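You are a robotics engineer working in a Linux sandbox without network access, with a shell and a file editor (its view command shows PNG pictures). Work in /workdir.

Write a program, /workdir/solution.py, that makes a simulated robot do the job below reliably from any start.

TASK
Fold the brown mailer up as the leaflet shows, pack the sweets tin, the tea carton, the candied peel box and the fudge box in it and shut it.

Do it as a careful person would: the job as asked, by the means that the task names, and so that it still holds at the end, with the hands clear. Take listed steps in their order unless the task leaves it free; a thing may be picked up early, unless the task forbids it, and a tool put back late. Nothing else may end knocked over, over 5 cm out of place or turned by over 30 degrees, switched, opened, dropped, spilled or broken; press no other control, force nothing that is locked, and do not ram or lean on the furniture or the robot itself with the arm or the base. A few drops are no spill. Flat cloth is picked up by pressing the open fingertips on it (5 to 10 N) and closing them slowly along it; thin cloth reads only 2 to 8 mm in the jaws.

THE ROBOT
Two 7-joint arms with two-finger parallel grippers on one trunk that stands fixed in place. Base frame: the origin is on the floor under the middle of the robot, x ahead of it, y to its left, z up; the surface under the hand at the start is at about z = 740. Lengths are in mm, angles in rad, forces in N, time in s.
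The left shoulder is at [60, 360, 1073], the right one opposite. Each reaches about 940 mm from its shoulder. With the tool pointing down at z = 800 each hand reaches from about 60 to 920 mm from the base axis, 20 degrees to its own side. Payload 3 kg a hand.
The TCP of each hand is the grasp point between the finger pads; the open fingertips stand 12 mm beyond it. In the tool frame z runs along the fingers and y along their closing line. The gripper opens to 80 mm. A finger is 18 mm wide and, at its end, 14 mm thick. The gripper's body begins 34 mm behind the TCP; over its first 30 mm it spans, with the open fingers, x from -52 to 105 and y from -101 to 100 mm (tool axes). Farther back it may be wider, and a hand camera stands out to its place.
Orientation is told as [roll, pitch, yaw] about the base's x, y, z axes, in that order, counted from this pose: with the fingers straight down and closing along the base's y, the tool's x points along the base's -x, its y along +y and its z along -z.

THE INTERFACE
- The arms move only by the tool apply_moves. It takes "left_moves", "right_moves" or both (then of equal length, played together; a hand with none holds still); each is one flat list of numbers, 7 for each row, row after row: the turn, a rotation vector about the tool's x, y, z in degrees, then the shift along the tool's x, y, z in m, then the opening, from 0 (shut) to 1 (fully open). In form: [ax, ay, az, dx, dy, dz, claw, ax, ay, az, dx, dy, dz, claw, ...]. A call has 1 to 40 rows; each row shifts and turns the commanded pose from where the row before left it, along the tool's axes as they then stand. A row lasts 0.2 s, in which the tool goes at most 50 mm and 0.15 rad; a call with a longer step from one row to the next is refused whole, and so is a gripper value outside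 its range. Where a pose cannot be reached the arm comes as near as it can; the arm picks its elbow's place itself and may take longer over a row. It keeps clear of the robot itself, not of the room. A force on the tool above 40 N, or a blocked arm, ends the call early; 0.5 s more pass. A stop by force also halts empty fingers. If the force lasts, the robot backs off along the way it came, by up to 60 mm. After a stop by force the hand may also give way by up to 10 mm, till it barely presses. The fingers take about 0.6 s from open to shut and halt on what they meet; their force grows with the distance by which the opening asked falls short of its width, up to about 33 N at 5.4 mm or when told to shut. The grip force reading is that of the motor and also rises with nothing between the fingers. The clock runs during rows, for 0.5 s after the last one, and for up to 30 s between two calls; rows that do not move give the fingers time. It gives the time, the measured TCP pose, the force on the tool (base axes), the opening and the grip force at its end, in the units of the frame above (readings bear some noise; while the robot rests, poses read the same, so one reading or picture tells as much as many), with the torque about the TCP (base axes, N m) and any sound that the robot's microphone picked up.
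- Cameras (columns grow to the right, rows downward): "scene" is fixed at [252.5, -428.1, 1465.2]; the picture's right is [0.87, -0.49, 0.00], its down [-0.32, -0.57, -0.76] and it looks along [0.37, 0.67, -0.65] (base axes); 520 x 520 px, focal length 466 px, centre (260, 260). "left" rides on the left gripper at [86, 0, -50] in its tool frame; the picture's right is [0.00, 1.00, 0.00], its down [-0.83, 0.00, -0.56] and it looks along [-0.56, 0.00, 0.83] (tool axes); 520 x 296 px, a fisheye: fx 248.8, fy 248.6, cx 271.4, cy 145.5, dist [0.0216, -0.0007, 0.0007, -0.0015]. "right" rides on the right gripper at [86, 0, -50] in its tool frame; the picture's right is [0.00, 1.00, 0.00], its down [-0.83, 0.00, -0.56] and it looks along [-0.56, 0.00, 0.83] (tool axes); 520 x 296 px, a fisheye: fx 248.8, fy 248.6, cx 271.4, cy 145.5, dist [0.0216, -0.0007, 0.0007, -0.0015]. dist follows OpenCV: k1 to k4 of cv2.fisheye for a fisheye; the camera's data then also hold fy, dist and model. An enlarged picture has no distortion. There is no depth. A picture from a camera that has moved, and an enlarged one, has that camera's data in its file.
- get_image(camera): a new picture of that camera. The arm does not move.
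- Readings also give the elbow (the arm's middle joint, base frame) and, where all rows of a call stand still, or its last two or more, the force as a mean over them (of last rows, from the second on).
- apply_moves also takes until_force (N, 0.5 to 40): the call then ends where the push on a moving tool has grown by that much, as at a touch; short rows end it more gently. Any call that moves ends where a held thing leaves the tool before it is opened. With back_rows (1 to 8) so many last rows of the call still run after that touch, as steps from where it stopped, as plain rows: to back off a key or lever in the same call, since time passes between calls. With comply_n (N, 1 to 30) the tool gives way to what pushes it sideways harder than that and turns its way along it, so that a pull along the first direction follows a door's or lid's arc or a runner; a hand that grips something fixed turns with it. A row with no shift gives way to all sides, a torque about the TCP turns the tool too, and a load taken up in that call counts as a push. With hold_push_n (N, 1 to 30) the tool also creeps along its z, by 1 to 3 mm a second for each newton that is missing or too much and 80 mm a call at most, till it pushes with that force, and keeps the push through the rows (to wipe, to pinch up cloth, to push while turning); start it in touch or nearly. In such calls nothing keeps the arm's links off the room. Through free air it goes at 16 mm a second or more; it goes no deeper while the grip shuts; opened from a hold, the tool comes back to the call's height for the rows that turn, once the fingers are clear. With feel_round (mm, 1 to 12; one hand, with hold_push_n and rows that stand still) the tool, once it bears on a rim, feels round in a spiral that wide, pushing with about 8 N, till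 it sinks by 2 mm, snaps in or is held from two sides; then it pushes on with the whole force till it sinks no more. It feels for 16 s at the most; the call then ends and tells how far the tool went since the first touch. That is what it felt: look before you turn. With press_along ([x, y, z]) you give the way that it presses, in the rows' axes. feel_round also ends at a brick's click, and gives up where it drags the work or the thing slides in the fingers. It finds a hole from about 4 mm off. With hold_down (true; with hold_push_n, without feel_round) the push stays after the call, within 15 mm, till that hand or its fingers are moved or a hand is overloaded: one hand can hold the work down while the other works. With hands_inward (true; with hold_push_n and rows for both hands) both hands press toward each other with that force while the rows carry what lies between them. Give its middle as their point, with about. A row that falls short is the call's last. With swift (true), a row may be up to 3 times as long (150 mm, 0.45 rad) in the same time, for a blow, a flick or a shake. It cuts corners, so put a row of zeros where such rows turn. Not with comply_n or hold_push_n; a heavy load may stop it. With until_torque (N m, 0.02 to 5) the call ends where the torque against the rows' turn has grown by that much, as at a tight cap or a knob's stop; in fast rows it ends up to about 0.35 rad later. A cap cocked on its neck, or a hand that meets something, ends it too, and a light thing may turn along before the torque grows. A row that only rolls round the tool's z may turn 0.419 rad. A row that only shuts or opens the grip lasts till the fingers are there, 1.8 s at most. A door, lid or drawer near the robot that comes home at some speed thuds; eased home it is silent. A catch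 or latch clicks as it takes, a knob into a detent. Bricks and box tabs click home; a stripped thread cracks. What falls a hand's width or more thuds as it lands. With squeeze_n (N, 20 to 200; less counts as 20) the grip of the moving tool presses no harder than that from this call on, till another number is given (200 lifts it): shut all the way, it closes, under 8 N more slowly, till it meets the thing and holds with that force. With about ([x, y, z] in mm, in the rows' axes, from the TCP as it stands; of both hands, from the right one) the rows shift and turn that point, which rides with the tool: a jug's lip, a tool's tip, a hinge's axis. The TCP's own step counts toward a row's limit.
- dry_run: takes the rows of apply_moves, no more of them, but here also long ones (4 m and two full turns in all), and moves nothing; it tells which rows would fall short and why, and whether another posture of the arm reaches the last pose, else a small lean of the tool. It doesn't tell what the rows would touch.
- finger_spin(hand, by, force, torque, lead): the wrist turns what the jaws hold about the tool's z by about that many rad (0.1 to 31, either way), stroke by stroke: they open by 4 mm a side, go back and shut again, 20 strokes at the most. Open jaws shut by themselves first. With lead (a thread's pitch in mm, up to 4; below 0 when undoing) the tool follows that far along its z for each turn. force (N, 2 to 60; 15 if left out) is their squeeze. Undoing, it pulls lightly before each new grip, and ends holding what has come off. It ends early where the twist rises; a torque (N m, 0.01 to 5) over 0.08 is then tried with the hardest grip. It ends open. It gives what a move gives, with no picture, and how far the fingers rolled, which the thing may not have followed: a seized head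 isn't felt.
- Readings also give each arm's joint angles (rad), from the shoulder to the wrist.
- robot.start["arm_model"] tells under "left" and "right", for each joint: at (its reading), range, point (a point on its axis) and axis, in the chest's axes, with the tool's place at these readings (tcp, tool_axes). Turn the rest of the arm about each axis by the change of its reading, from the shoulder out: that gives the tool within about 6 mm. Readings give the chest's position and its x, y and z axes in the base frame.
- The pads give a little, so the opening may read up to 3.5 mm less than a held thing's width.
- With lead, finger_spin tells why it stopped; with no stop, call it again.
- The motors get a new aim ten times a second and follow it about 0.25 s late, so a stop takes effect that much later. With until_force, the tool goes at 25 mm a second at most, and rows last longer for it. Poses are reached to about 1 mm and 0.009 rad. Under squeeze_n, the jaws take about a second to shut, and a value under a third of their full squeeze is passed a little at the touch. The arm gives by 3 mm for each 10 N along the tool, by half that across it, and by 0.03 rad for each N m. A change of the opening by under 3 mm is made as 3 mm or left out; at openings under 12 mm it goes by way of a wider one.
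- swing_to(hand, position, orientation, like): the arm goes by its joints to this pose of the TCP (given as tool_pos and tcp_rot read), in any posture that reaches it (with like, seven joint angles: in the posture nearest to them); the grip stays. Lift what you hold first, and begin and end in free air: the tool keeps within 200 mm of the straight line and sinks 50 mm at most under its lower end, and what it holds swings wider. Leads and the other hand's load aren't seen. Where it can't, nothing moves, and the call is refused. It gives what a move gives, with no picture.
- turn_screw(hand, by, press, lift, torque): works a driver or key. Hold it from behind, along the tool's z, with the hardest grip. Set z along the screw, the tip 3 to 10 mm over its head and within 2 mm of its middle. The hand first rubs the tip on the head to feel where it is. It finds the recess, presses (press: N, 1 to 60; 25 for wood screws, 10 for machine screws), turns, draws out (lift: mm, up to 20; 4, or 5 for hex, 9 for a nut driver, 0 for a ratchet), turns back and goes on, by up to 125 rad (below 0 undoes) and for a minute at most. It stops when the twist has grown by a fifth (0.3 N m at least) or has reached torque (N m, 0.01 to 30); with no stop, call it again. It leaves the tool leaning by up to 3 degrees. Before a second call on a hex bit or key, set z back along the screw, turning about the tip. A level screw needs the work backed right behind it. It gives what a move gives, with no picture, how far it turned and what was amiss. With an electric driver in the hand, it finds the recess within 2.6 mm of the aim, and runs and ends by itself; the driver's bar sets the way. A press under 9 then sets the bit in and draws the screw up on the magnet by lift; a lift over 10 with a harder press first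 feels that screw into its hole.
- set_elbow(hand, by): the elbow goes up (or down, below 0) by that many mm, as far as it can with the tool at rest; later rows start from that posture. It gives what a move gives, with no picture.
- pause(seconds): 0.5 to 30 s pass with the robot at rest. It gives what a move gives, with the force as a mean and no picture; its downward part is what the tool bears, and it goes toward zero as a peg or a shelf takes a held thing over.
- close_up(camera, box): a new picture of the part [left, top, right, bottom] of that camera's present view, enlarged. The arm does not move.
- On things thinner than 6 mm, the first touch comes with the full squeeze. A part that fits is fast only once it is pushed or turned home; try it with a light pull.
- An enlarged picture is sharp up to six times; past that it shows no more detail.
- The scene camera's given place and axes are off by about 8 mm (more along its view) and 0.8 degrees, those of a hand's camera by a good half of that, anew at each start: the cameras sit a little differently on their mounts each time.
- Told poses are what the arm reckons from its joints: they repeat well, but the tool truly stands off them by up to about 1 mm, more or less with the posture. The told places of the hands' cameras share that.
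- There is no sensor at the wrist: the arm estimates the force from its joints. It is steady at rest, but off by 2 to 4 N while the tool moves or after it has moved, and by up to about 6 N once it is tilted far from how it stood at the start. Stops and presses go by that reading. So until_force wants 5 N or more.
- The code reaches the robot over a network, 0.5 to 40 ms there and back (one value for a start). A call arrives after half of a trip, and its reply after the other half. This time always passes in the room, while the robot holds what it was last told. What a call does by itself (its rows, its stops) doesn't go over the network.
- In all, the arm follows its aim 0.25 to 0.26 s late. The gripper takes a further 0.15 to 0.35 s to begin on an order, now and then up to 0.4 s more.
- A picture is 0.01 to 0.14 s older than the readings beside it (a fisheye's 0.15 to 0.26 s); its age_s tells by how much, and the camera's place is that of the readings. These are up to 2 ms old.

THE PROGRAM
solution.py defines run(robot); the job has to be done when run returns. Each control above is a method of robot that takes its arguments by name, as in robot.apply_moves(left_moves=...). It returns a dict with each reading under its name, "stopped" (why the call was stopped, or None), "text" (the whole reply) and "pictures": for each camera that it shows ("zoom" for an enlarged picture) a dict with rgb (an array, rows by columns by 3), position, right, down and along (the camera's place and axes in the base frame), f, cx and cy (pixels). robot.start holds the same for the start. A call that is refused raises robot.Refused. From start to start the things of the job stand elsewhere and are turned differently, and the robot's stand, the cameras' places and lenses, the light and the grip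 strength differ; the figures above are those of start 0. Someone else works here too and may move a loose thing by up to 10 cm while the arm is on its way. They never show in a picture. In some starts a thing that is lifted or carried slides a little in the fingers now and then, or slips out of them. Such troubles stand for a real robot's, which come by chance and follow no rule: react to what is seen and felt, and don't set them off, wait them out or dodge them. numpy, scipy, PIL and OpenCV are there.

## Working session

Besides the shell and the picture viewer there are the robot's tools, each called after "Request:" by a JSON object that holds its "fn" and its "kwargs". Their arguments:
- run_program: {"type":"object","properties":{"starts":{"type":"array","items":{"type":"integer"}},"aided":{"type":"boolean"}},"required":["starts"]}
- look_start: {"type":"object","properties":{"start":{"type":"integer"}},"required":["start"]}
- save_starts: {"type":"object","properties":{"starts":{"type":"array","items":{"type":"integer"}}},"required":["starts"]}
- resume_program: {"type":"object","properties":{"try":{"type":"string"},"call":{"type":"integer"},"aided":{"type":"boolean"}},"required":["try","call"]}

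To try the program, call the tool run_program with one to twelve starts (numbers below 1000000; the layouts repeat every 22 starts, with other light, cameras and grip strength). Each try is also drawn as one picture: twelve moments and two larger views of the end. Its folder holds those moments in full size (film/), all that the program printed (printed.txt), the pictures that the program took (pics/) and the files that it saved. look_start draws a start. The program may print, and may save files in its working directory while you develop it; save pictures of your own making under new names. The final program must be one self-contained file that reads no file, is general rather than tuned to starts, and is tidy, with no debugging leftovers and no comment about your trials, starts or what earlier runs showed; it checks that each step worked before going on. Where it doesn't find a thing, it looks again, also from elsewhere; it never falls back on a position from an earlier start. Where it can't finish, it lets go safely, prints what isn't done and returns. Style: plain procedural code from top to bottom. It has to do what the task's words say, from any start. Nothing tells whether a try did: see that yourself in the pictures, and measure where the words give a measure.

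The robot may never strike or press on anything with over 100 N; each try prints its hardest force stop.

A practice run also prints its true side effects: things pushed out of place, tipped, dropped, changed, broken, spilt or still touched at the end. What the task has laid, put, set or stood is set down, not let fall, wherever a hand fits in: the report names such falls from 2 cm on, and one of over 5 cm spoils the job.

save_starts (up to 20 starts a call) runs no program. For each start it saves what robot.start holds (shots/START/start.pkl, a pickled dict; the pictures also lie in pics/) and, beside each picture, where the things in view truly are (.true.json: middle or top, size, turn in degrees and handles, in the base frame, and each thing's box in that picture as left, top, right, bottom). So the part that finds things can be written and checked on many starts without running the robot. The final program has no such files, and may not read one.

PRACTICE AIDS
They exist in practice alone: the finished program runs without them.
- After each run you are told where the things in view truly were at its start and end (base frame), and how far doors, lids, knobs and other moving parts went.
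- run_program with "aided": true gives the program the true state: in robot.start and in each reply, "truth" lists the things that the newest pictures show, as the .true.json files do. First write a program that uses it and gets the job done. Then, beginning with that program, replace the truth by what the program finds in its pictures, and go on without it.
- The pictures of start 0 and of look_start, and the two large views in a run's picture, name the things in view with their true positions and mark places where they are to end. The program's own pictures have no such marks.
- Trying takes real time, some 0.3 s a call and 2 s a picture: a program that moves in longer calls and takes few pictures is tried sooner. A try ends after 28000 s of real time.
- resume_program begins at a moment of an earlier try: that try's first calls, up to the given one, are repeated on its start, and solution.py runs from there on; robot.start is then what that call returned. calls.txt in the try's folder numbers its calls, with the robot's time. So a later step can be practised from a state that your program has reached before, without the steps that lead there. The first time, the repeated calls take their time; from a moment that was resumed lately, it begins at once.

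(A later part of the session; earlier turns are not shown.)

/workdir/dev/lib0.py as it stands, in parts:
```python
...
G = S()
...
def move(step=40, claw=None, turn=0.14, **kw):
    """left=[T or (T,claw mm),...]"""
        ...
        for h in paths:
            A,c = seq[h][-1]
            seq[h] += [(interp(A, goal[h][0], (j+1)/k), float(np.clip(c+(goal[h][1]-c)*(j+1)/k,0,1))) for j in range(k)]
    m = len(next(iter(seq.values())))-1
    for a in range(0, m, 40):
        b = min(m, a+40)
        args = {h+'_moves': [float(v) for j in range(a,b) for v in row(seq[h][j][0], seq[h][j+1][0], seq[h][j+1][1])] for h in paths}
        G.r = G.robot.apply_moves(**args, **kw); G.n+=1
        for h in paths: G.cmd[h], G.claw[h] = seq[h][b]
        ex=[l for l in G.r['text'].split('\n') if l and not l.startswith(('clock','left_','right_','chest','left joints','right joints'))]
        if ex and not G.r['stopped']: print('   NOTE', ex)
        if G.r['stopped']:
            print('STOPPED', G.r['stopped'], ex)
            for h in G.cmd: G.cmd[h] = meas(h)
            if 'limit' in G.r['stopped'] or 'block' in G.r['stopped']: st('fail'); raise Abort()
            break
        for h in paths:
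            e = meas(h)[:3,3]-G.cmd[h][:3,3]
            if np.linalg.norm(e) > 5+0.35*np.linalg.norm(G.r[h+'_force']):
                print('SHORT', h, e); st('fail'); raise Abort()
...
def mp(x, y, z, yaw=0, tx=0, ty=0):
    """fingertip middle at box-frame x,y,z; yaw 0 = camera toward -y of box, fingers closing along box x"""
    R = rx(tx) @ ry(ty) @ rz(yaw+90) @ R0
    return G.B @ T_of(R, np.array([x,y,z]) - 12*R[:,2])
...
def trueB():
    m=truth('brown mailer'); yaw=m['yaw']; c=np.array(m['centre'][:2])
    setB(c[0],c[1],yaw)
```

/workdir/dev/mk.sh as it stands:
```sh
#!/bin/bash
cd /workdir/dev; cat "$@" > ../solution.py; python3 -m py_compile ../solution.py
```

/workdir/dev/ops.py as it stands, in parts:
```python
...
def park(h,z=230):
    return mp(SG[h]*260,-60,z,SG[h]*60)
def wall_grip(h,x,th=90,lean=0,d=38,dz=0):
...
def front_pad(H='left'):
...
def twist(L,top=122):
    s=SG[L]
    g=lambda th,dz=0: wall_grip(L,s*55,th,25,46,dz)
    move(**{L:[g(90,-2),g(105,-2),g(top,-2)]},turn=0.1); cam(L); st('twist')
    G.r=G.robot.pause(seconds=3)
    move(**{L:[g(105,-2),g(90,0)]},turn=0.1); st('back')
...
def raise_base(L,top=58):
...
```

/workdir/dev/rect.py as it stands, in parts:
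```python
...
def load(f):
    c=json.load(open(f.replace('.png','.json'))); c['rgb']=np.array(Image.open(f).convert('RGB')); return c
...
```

View /workdir/runs/031_start1/film.png

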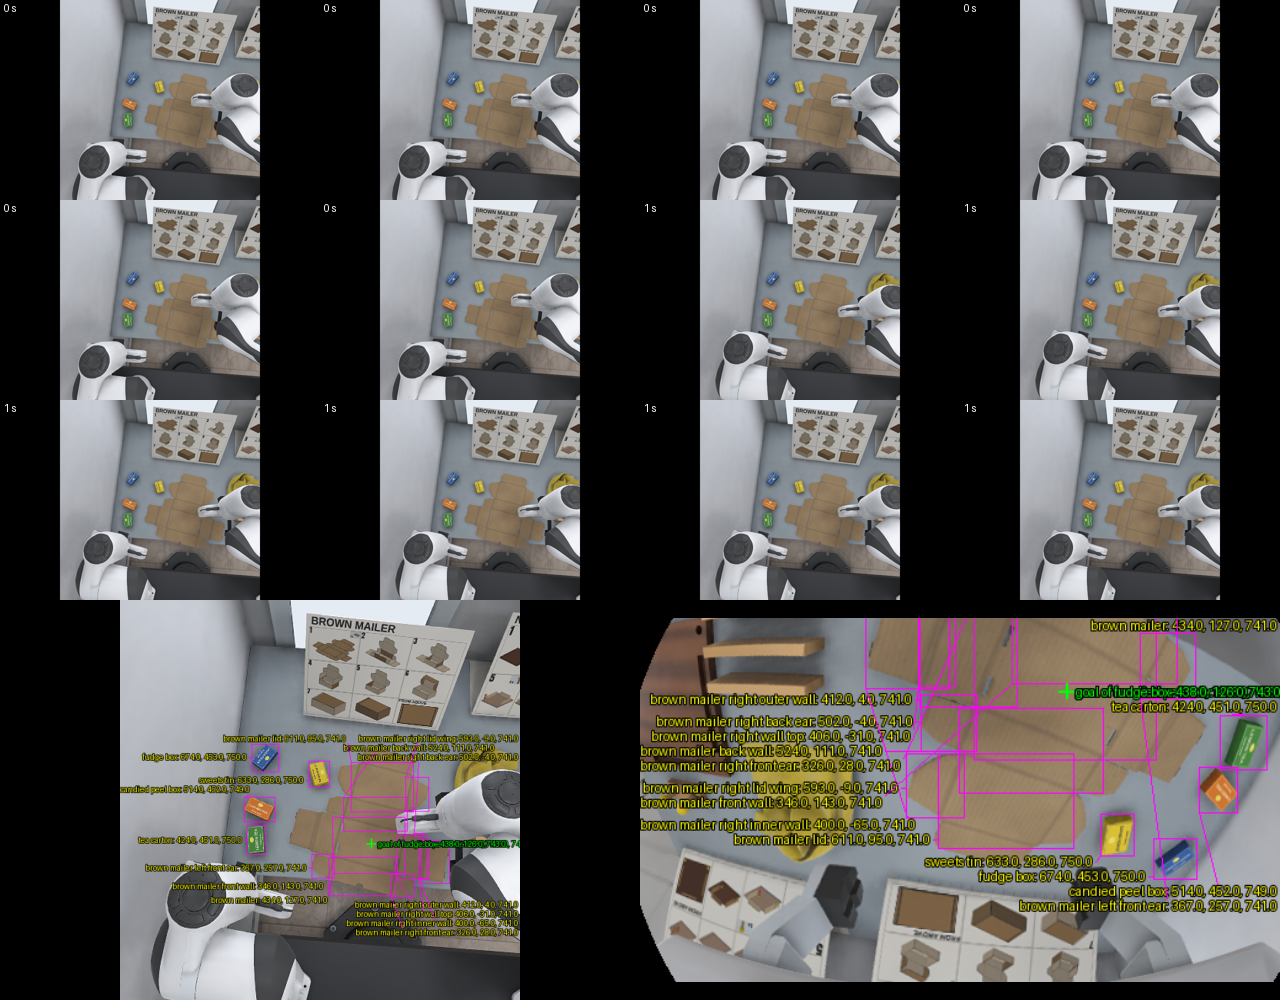

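```bash
cd /workdir && python - <<'E'
import pickle,numpy as np
np.set_printoptions(precision=2,suppress=True,linewidth=200)
for i in range(20):
    s=pickle.load(open(f'shots/{i}/start.pkl','rb'))
    print(i,s['left_tool_pos'],s['left_elbow'],s['right_tool_pos'],s['right_elbow'],s['pictures']['scene']['position'])
print(s.keys()); print(s['arm_model'])
print(s['left_joint angles'])
E
```

```text
0 [339.5, 445.7, 1069.0] [-121.1, 330.0, 1343.0] [406.2, 59.5, 1051.9] [114.0, -294.0, 1388.1] [ 252.5 -428.1 1465.2]
1 [267.1, 405.7, 1065.3] [-212.9, 407.0, 1246.0] [483.1, 48.7, 1040.6] [154.2, -274.0, 1374.1] [ 330.8  266.9 1758.5]
2 [464.8, 486.7, 1045.2] [34.1, 348.1, 1398.0] [582.6, 6.3, 1077.3] [197.0, -270.1, 1355.0] [ 432.6 -427.9 1356.4]
3 [423.9, 447.8, 1050.6] [-21.9, 339.0, 1389.0] [478.7, 79.5, 1008.2] [170.0, -252.0, 1360.9] [ 181.1 -597.7 1474. ]
4 [349.8, 436.9, 1066.9] [-106.9, 313.8, 1350.1] [523.8, 9.1, 1062.6] [160.9, -284.2, 1374.0] [ 637.1 -473.  1436.8]
5 [381.5, 479.4, 999.6] [-24.9, 316.0, 1385.1] [478.9, 73.8, 985.0] [176.9, -251.0, 1358.0] [  120.2 -1572.2  1960.8]
6 [310.7, 466.2, 1083.1] [-164.1, 394.0, 1308.1] [476.6, 91.9, 1019.9] [170.1, -248.0, 1359.1] [ 310.  -433.2 1384.9]
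7 [384.0, 407.7, 1007.0] [-54.7, 330.9, 1376.9] [485.3, 15.9, 1071.1] [137.1, -294.0, 1384.0] [ 574.9 -308.9 1603.3]
8 [378.1, 412.2, 1043.0] [-76.0, 325.9, 1367.9] [483.5, 38.5, 978.1] [168.9, -264.0, 1365.9] [ 424.7  291.8 1764. ]
9 [410.8, 424.3, 994.1] [-13.0, 341.0, 1391.0] [479.4, 73.8, 979.5] [176.9, -247.9, 1357.0] [ 341.2 -524.1 1325.2]
10 [402.3, 389.4, 992.0] [-28.2, 352.0, 1387.0] [407.4, 47.6, 1065.7] [107.0, -304.0, 1390.9] [ 206.  -691.7 1696. ]
11 [350.5, 436.5, 1081.4] [-115.8, 339.1, 1347.9] [481.4, 60.8, 998.9] [168.0, -259.0, 1364.1] [ 312.  -398.8 1534.1]
12 [556.3, 19.3, 978.9] [195.9, 274.0, 1357.0] [494.1, -471.3, 1019.9] [67.0, -361.0, 1399.9] [ 462.1   84.3 2096.9]
13 [308.8, 478.6, 1023.7] [-168.1, 470.0, 1279.0] [524.2, 84.3, 980.9] [202.0, -231.2, 1338.0] [ 289.9  348.7 1770.1]
14 [359.1, 375.6, 1059.4] [-111.0, 332.9, 1350.1] [408.7, 37.1, 1076.4] [100.0, -311.0, 1393.0] [  15.8 -687.9 1490.8]
15 [265.9, 406.1, 1082.0] [-211.9, 371.1, 1252.8] [515.7, 88.3, 984.7] [196.9, -232.1, 1340.0] [ 303.8  346.5 1747.9]
16 [657.4, 130.8, 992.6] [236.0, 301.0, 1341.9] [544.5, -384.0, 1043.8] [93.0, -360.9, 1397.9] [  94.2 -608.1 1531.3]
17 [361.4, 414.3, 1019.2] [-95.0, 387.1, 1359.0] [485.1, 15.1, 1028.6] [146.1, -287.1, 1379.0] [ 126.8 -951.4 1868.2]
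18 [361.6, 431.0, 1081.3] [-99.9, 319.0, 1354.9] [485.0, 11.0, 1041.9] [142.2, -292.0, 1382.0] [ 413.6  259.8 1753.6]
19 [406.6, 474.1, 1082.1] [-42.1, 337.1, 1382.2] [481.2, 57.5, 1022.3] [160.7, -265.9, 1368.8] [ 323.1 -473.  1398.7]
dict_keys(['stopped', 'text', 'clock', 'left_tool_pos', 'left_tcp_rot', 'left_force', 'left_ft_torque', 'left_opening', 'left_gripper_force', 'left_joint angles', 'left_elbow', 'right_tool_pos', 'right_tcp_rot', 'right_force', 'right_ft_torque', 'right_opening', 'right_gripper_force', 'right_joint angles', 'right_elbow', 'chest position', 'chest axes', 'pictures', 'arm_model'])
{'left': {'at': [-0.26389, -0.58189, -0.04904, 2.60316, -0.03037, 1.12085, -0.29095], 'range': [[-2.86234, 2.86234], [-1.72788, 1.72788], [-2.86234, 2.86234], [0.10472, 3.03687], [-2.86234, 2.86234], [-0.57596, 3.12414], [-3.64774, 2.07694]], 'point': [[60.0, 360.0, 0.0], [60.0, 360.0, 0.0], [-107.7, 314.7, 264.0], [-42.3, 336.6, 309.3], [322.5, 448.7, 216.2], [322.5, 448.7, 216.2], [406.6, 474.0, 109.1]], 'axis': [[0.0, 0.0, -1.0], [-0.2608, 0.9654, 0.0], [0.5306, 0.1433, -0.8354], [-0.3, 0.9536, -0.0269], [-0.862, -0.2589, 0.4358], [-0.2875, 0.9578, 0.0004], [0.001, -0.0001, 1.0]], 'slides': [False, False, False, False, False, False, False], 'tcp': [406.5, 474.0, 9.1], 'tool_axes': [[-1.0, -0.0007, 0.001], [-0.0007, 1.0, 0.0001], [-0.001, 0.0001, -1.0]]}, 'right': {'at': [0.70319, 0.18169, 0.08168, 1.96489, -0.01728, 0.99588, 0.79133], 'range': [[-2.86234, 2.86234], [-1.72788, 1.72788], [-2.86234, 2.86234], [0.10472, 3.03687], [-2.86234, 2.86234], [-0.57596, 3.12414], [-3.64774, 2.07694]], 'point': [[60.0, -360.0, 0.0], [60.0, -360.0, 0.0], [103.6, -323.1, 310.8], [160.9, -265.7, 295.9], [419.5, -5.2, 156.3], [419.5, -5.2, 156.3], [481.3, 57.5, 49.2]], 'axis': [[0.0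, 0.0, 1.0], [-0.6466, 0.7628, 0.0], [0.1378, 0.1168, 0.9835], [-0.7056, 0.7085, 0.0147], [0.5888, 0.5978, -0.544], [-0.7123, 0.7019, 0.0003], [-0.0004, -0.0001, -1.0]], 'slides': [False, False, False, False, False, False, False], 'tcp': [481.2, 57.5, -50.8], 'tool_axes': [[-1.0, -0.0014, 0.0004], [-0.0014, 1.0, -0.0001], [-0.0004, -0.0001, -1.0]]}}
[-0.264, -0.581, -0.049, 2.604, -0.03, 1.121, -0.291]
```

```bash
cd /workdir && python - <<'E'
s=open('dev/lib0.py').read()
s=s.replace("""        for h in paths: G.cmd[h], G.claw[h] = seq[h][b]
""","""        for h in paths: G.cmd[h], G.claw[h] = seq[h][b]
        open('log.txt','a').write(repr({k:v for k,v in G.r.items() if k not in('pictures','truth','text')})+'\\n')
""")
open('dev/lib0.py','w').write(s)
E
cat > dev/e15.py <<'E'
def main(robot):
    for k,v in G.r.items():
        if k.startswith('left'): print(k,v)
    trueB(); print(park('left'))
E
sh dev/mk.sh lib0.py ops.py e15.py; cat dev/top.py | head -40; ls pics | head -50
```

```text
import sys,pickle; sys.path.insert(0,'dev')
from rect import *
ims=[]
for i in [0,1,2,3,6,7,9,11,12,13,16,18]:
    s=pickle.load(open(f'shots/{i}/start.pkl','rb'))
    c=s['pictures']['scene']
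    xr=(-700,700); yr=(150,1150); sc=0.42
    im=rectify(c,0,0,-90,xr,yr,sc,740)
    for sy in (360,-360):
        cv2.circle(im,(int((-sy-xr[0])*sc),int((yr[1]-60)*sc)),int(790*sc),(255,0,0) if sy>0 else (0,0,255),1)
    for x in range(200,1150,100):
        for y in range(-700,700,100): cv2.circle(im,(int((-y-xr[0])*sc),int((yr[1]-x)*sc)),2 if (x==500 and y==0) else 1,(255,255,0),-1)
    cv2.putText(im,str(i),(5,20),0,0.7,(0,255,0),2)
    ims.append(im)
Image.fromarray(np.vstack([np.hstack(ims[i:i+3]) for i in range(0,12,3)])).save('pics/a.png')
a.png
mont0.png
mont1.png
```

Request:
{"fn": "resume_program", "kwargs": {"try": "031_start1", "call": 1, "aided": true}}

```text
start 1: the program ran to its end; ended at 1 s after 1 calls; force stops 0; side effects: none; picture: runs/032_start1/film.png
truly, at the start (base frame, mm): brown mailer middle [434.0, 127.0, 741.0], turned -100.0 degrees; sweets tin middle [633.0, 286.0, 750.0], turned -161.0 degrees; brown mailer inside top [438.0, 126.0, 743.0], turned -100.0 degrees; tea carton middle [424.0, 451.0, 750.0], turned 10.0 degrees; candied peel box middle [514.0, 452.0, 749.0], turned -110.0 degrees; fudge box middle [674.0, 453.0, 750.0], turned 148.0 degrees; brown mailer right back ear middle [502.0, -4.0, 741.0], turned to 0.0 degrees (shut 90.0, open 0.0); brown mailer back wall middle [524.0, 111.0, 741.0], turned to -0.0 degrees (shut 90.0, open 0.0); brown mailer right outer wall middle [412.0, 4.0, 741.0], turned to -0.0 degrees (shut 90.0, open 0.0); brown mailer right wall top middle [406.0, -31.0, 741.0], turned to 0.0 degrees (shut 90.0, open 0.0); brown mailer right lid wing middle [593.0, -9.0, 741.0], turned to 0.0 degrees (shut 90.0, open 0.0); brown mailer lid middle [611.0, 95.0,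 741.0], turned to -0.0 degrees (shut 90.0, open 0.0); brown mailer right inner wall middle [400.0, -65.0, 741.0], turned to 0.0 degrees (shut 90.0, open 0.0); brown mailer right front ear middle [326.0, 28.0, 741.0], turned to -0.0 degrees (shut 90.0, open 0.0); brown mailer front wall middle [346.0, 143.0, 741.0], turned to 0.0 degrees (shut 90.0, open 0.0); brown mailer left back ear middle [543.0, 225.0, 741.0], turned to 0.0 degrees (shut 90.0, open 0.0)
truly, at the end (base frame, mm): brown mailer middle [434.0, 127.0, 741.0], turned -100.0 degrees; sweets tin middle [633.0, 286.0, 750.0], turned -161.0 degrees; brown mailer inside top [438.0, 126.0, 743.0], turned -100.0 degrees; tea carton middle [424.0, 451.0, 750.0], turned 10.0 degrees; candied peel box middle [514.0, 452.0, 749.0], turned -110.0 degrees; fudge box middle [674.0, 453.0, 750.0], turned 148.0 degrees; brown mailer right outer wall middle [412.0, 4.0, 741.0], turned to -0.0 degrees (shut 90.0, open 0.0); brown mailer right back ear middle [502.0, -4.0, 741.0], turned to 0.0 degrees (shut 90.0, open 0.0); brown mailer right wall top middle [406.0, -31.0, 741.0], turned to 0.0 degrees (shut 90.0, open 0.0); brown mailer right inner wall middle [400.0, -65.0, 741.0], turned to 0.0 degrees (shut 90.0, open 0.0); brown mailer back wall middle [524.0, 111.0, 741.0], turned to -0.0 degrees (shut 90.0, open 0.0); brown mailer right front ear middle [326.0, 28.0, 741.0], turned to -0.0 degrees (shut 90.0, open 0.0); brown mailer right lid wing middle [593.0, -9.0, 741.0], turned to 0.0 degrees (shut 90.0, open 0.0); brown mailer front wall middle [346.0, 143.0, 741.0], turned to 0.0 degrees (shut 90.0, open 0.0); brown mailer lid middle [611.0, 95.0, 741.0], turned to -0.0 degrees (shut 90.0, open 0.0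); brown mailer left front ear middle [367.0, 257.0, 741.0], turned to -0.0 degrees (shut 90.0, open 0.0)
truly, parts that move: brown mailer right back ear turns from 90 (shut) to 0 (open) degrees: 0 at the start, 0 to 0 on the way, 0 at the end; brown mailer back wall turns from 90 (shut) to 0 (open) degrees: -0 at the start, -0 to -0 on the way, -0 at the end; brown mailer right outer wall turns from 90 (shut) to 0 (open) degrees: -0 at the start, -0 to -0 on the way, -0 at the end; brown mailer right wall top turns from 90 (shut) to 0 (open) degrees: 0 at the start, 0 to 0 on the way, 0 at the end; brown mailer right lid wing turns from 90 (shut) to 0 (open) degrees: 0 at the start, 0 to 0 on the way, 0 at the end; brown mailer lid turns from 90 (shut) to 0 (open) degrees: -0 at the start, -0 to -0 on the way, -0 at the end; brown mailer right inner wall turns from 90 (shut) to 0 (open) degrees: 0 at the start, 0 to 0 on the way, 0 at the end; brown mailer right front ear turns from 90 (shut) to 0 (open) degrees: -0 at the start, -0 to -0 on the way, -0 at the end
left_tool_pos [292.4, 404.5, 1051.4]
left_tcp_rot [-0.005, 0.005, -0.204]
left_force [1.9, -1.3, 2.3]
left_ft_torque [0.22, 0.05, -0.02]
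left_opening 80.0
left_gripper_force 0.0
left_joint angles [0.166, -1.133, -0.332, 2.944, -0.305, 1.328, -0.105]
left_elbow [-185.0, 428.2, 1276.9]
left joints allow a turn about the tool's z of [4.189, -3.316]
[[ -0.3   0.9   0.  420.1]
 [  0.9   0.3   0.  393.5]
 [  0.    0.   -1.  982. ]
 [  0.    0.    0.    1. ]]
```

```bash
cd /workdir && cat dev/rect.py && python dev/top.py && python - <<'E'
import json,glob
t=json.load(open(glob.glob('/workdir/shots/1/pics/*scene.true.json')[0]))
for x in (t if isinstance(t,list) else t['things']): print({k:v for k,v in x.items() if k in('name','centre','size','yaw')})
E
```

```text
import numpy as np, cv2, json
from PIL import Image
def load(f):
    c=json.load(open(f.replace('.png','.json'))); c['rgb']=np.array(Image.open(f).convert('RGB')); return c
def project(c,P):
    d=P-np.array(c['position']); x=d@np.array(c['right']); y=d@np.array(c['down']); z=d@np.array(c['along'])
    if c.get('model')=='fisheye':
        r=np.hypot(x,y)+1e-9; th=np.arctan2(r,z); k=c['dist']; td=th*(1+k[0]*th**2+k[1]*th**4+k[2]*th**6+k[3]*th**8)
        return c['f']*td*x/r+c['cx'], c['fy']*td*y/r+c['cy']
    return c['f']*x/z+c['cx'], c['f']*y/z+c['cy']
def rectify(c,cx,cy,yaw,xr,yr,s,z=743):
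    a=np.radians(yaw); X,Y=np.meshgrid(np.arange(xr[0],xr[1],1/s),np.arange(yr[1],yr[0],-1/s))
    P=np.stack([cx+X*np.cos(a)-Y*np.sin(a),cy+X*np.sin(a)+Y*np.cos(a),np.full_like(X,z)],-1)
    u,v=project(c,P)
    return cv2.remap(c['rgb'],(u-0.5).astype('f4'),(v-0.5).astype('f4'),cv2.INTER_CUBIC)
def grid(im,xr,yr,s,step=20):
    im=im.copy()
    for x in range(int(np.ceil(xr[0]/step))*step,xr[1],step):
        for y in range(int(np.ceil(yr[0]/step))*step,yr[1],step):
            cv2.circle(im,(int((x-xr[0])*s),int((yr[1]-y)*s)),1,(255,0,0),-1)
        cv2.putText(im,str(x),(int((x-xr[0])*s)-10,12),0,0.4,(255,255,0))
    for y in range(int(np.ceil(yr[0]/step))*step,yr[1],step):
        cv2.putText(im,str(y),(0,int((yr[1]-y)*s)+4),0,0.4,(255,255,0))
    return im
{'name': 'brown mailer', 'centre': [434.0, 127.0, 741.0], 'size': [186.0, 118.0, 3.0], 'yaw': -100.0}
{'name': 'sweets tin', 'centre': [633.0, 286.0, 750.0], 'size': [70.0, 46.0, 20.0], 'yaw': -161.0}
{'name': 'brown mailer inside', 'size': [142.0, 91.0], 'yaw': -100.0}
{'name': 'tea carton', 'centre': [424.0, 451.0, 750.0], 'size': [76.0, 46.0, 20.0], 'yaw': 10.0}
{'name': 'candied peel box', 'centre': [514.0, 452.0, 749.0], 'size': [76.0, 44.0, 19.0], 'yaw': -110.0}
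{'name': 'fudge box', 'centre': [674.0, 453.0, 750.0], 'size': [72.0, 44.0, 20.0], 'yaw': 148.0}
{'name': 'brown mailer right back ear', 'centre': [502.0, -4.0, 741.0]}
{'name': 'brown mailer back wall', 'centre': [524.0, 111.0, 741.0]}
{'name': 'brown mailer right outer wall', 'centre': [412.0, 4.0, 741.0]}
{'name': 'brown mailer right wall top', 'centre': [406.0, -31.0, 741.0]}
{'name': 'brown mailer right lid wing', 'centre': [593.0, -9.0, 741.0]}
{'name': 'brown mailer lid', 'centre': [611.0, 95.0, 741.0]}
{'name': 'brown mailer right inner wall', 'centre': [400.0, -65.0, 741.0]}
{'name': 'brown mailer right front ear', 'centre': [326.0, 28.0, 741.0]}
{'name': 'brown mailer front wall', 'centre': [346.0, 143.0, 741.0]}
{'name': 'brown mailer left back ear', 'centre': [543.0, 225.0, 741.0]}
```

View /workdir/pics/a.png

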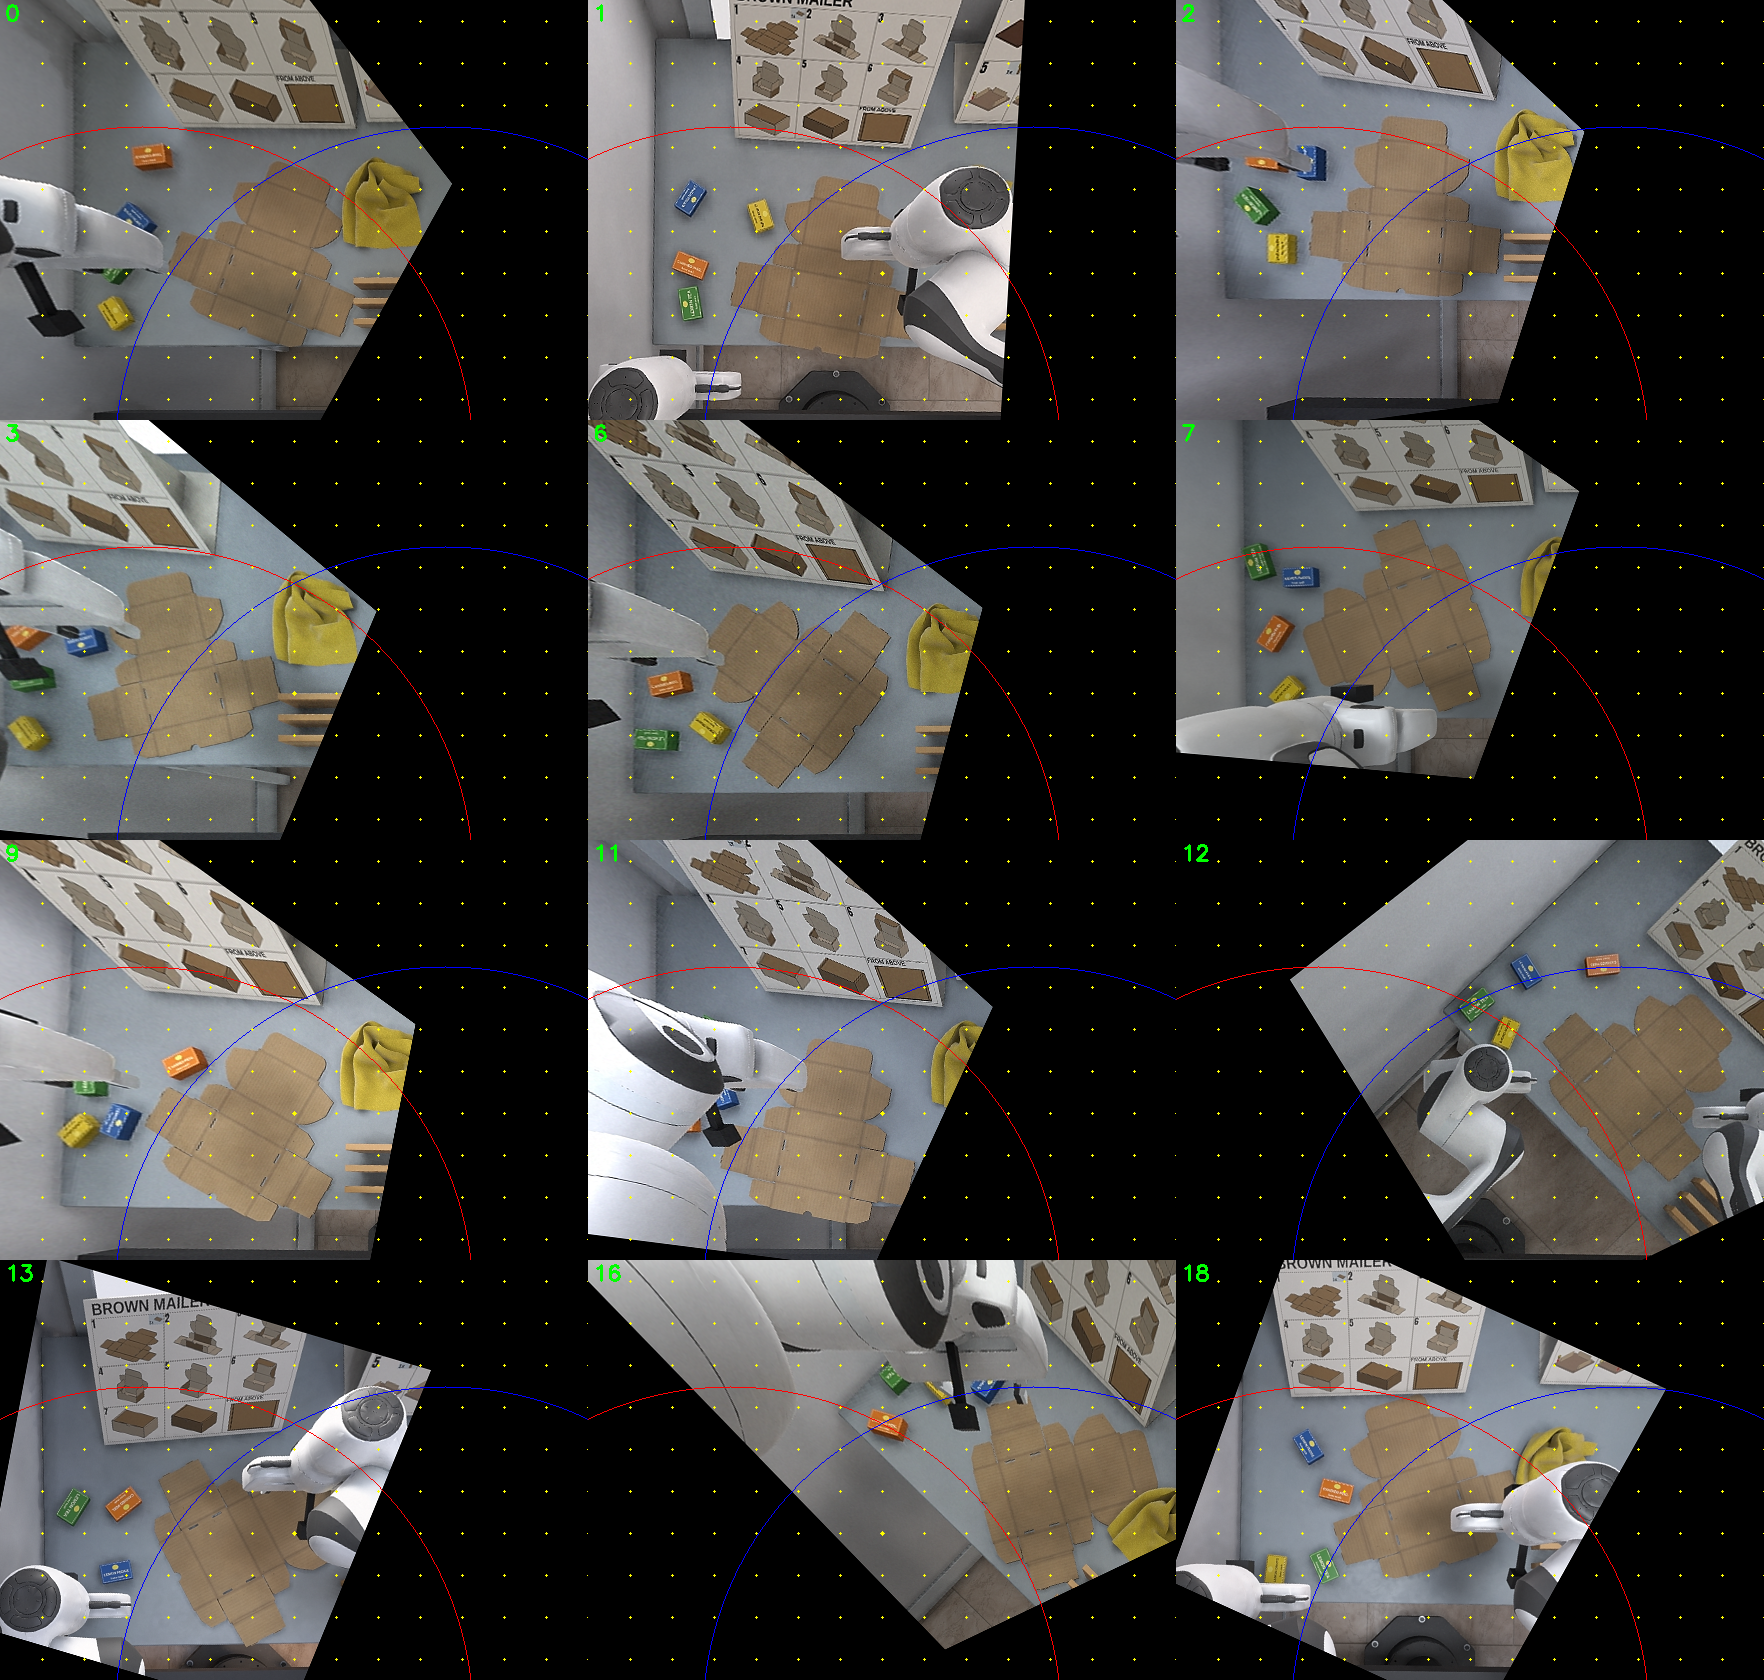

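```bash
cd /workdir && cat > dev/e14.py <<'E'
def main(robot):
    trueB()
    T=G.cmd['left'].copy(); T[0,3]=max(T[0,3],450); T[1,3]=min(T[1,3],380)
    move(left=T,step=30); print(G.r['left_elbow'],G.r['left_joint angles'])
    move(left=mp(-160,0,230,-60),right=park('right')); print(G.r['left_elbow'],G.r['left_joint angles'])
    front_pad('left')
    twist('right')
    raise_base('right')
E
sed -i "s/return mp(SG\[h\]\*260,-60,z,SG\[h\]\*60)/return mp(SG[h]*180,0,z,SG[h]*60)/" dev/ops.py; sh dev/mk.sh lib0.py ops.py e14.py
```

```text
(no output)
```

Request:
{"fn": "run_program", "kwargs": {"starts": [1], "aided": true}}

```text
start 1: the program ran to its end; ended at 19 s after 10 calls; force stops 1, the hardest at 40 N; side effects: gift box is still touched; gift box back is still touched; picture: runs/033_start1/film.png
truly, at the start (base frame, mm): brown mailer middle [434.0, 127.0, 741.0], turned -100.0 degrees; sweets tin middle [633.0, 286.0, 750.0], turned -161.0 degrees; brown mailer inside top [438.0, 126.0, 743.0], turned -100.0 degrees; tea carton middle [424.0, 451.0, 750.0], turned 10.0 degrees; candied peel box middle [514.0, 452.0, 749.0], turned -110.0 degrees; fudge box middle [674.0, 453.0, 750.0], turned 148.0 degrees; brown mailer right back ear middle [502.0, -4.0, 741.0], turned to 0.0 degrees (shut 90.0, open 0.0); brown mailer back wall middle [524.0, 111.0, 741.0], turned to -0.0 degrees (shut 90.0, open 0.0); brown mailer right outer wall middle [412.0, 4.0, 741.0], turned to -0.0 degrees (shut 90.0, open 0.0); brown mailer right wall top middle [406.0, -31.0, 741.0], turned to 0.0 degrees (shut 90.0, open 0.0); brown mailer right lid wing middle [593.0, -9.0, 741.0], turned to 0.0 degrees (shut 90.0, open 0.0); brown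 mailer lid middle [611.0, 95.0, 741.0], turned to -0.0 degrees (shut 90.0, open 0.0); brown mailer right inner wall middle [400.0, -65.0, 741.0], turned to 0.0 degrees (shut 90.0, open 0.0); brown mailer right front ear middle [326.0, 28.0, 741.0], turned to -0.0 degrees (shut 90.0, open 0.0); brown mailer front wall middle [346.0, 143.0, 741.0], turned to 0.0 degrees (shut 90.0, open 0.0); brown mailer left back ear middle [543.0, 225.0, 741.0], turned to 0.0 degrees (shut 90.0, open 0.0)
truly, at the end (base frame, mm): brown mailer middle [452.0, 122.0, 741.0], turned -94.0 degrees; sweets tin middle [633.0, 286.0, 750.0], turned -161.0 degrees; brown mailer inside top [456.0, 122.0, 743.0], turned -94.0 degrees; tea carton middle [424.0, 451.0, 750.0], turned 10.0 degrees; candied peel box middle [514.0, 452.0, 749.0], turned -110.0 degrees; fudge box middle [674.0, 453.0, 750.0], turned 148.0 degrees; brown mailer front wall middle [364.0, 128.0, 754.0], turned to 23.9 degrees (shut 90.0, open 0.0); brown mailer left outer wall middle [461.0, 247.0, 742.0], turned to 0.5 degrees (shut 90.0, open 0.0); brown mailer left back ear middle [549.0, 232.0, 742.0], turned to 0.7 degrees (shut 90.0, open 0.0); brown mailer right front ear middle [357.0, 13.0, 754.0], turned to -0.0 degrees (shut 90.0, open 0.0); brown mailer back wall middle [542.0, 116.0, 742.0], turned to -0.0 degrees (shut 90.0, open 0.0); brown mailer left wall top middle [463.0, 282.0, 742.0], turned to 0.0 degrees (shut 90.0, open 0.0); brown mailer left front ear middle [374.0, 244.0, 754.0], turned to 0.0 degrees (shut 90.0, open 0.0); brown mailer right outer wall middle [443.0, -2.0, 742.0], turned to 0.0 degrees (shut 90.0, open 0.0); brown mailer left inner wall middle [465.0, 316.0, 742.0],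 turned to 0.0 degrees (shut 90.0, open 0.0); brown mailer left lid wing middle [639.0, 215.0, 742.0], turned to 0.6 degrees (shut 90.0, open 0.0)
truly, parts that move: brown mailer right back ear turns from 90 (shut) to 0 (open) degrees: 0 at the start, 0 to 0 on the way, 0 at the end; brown mailer back wall turns from 90 (shut) to 0 (open) degrees: -0 at the start, -0 to -0 on the way, -0 at the end; brown mailer right outer wall turns from 90 (shut) to 0 (open) degrees: -0 at the start, -0 to -0 on the way, 0 at the end; brown mailer right wall top turns from 90 (shut) to 0 (open) degrees: 0 at the start, 0 to 0 on the way, -0 at the end; brown mailer right lid wing turns from 90 (shut) to 0 (open) degrees: 0 at the start, 0 to 0 on the way, 0 at the end; brown mailer lid turns from 90 (shut) to 0 (open) degrees: -0 at the start, -0 to -0 on the way, -0 at the end; brown mailer right inner wall turns from 90 (shut) to 0 (open) degrees: 0 at the start, 0 to 0 on the way, 0 at the end; brown mailer right front ear turns from 90 (shut) to 0 (open) degrees: -0 at the start, -0 to -0 on the way, -0 at the end
[-12.0, 404.0, 1389.0] [0.262, -0.496, -0.293, 2.564, -0.159, 1.061, 0.08]
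[56.8, 401.8, 1396.9] [0.595, -0.314, -0.417, 2.635, -0.175, 0.801, -0.908]
[hold] t=10.0 |l [-60.3  44.5   6.6] F[ 1  1 24] o80.0/0 |r [ 55.4 -88.    1.3] F[ 0 -1  0] o80.0/0  M[0. 0. 1.] -100/0
[pre] t=12.4 |l [-60.6  44.6   6.6] F[ 0  7 24] o80.0/0 |r [ 55.1 -80.6   1.2] F[  4 -10   2] o80.0/0  M[-0.2  1.   1. ] -100/0
[th15] t=14.1 |l [-60.7  44.8   6.6] F[ 1  8 24] o80.0/0 |r [ 56.  -78.9  13.4] F[ 3 -6 -3] o80.0/0 fw=11 M[0.8 1.2 1. ] -100/0
[th30] t=15.8 |l [-60.7  45.    6.6] F[ 1  9 23] o80.0/0 |r [ 56.1 -73.6  28.2] F[ 3 -9 -1] o80.0/0 fw=26 M[0.6 2.1 1. ] -99/0
[th45] t=17.6 |l [-60.7  45.    6.6] F[ 1  8 24] o80.0/0 |r [ 56.3 -65.2  41.7] F[ 6 -9  2] o80.0/0 fw=40 M[0.6 2.1 1. ] -99/0
STOPPED stopped in row 3 (left hand): the force on the tool passed its limit at 40 N (the readings are from after the stop); the commanded pose is now the measured one ['stops so far: 1, the hardest at 40 N', 'stopped in row 3 (left hand): the force on the tool passed its limit at 40 N (the readings are from after the stop); the commanded pose is now the measured one']
[fail] t=18.7 |l [-60.8  46.3   7.1] F[1 0 2] o80.0/0 |r [ 55.6 -67.7  49. ] F[ 3  0 -1] o29.8/0 fw=24 low=1 lbe=1 llw=1 M[ 0.8 18.4  2. ] -94/0
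aborted
```

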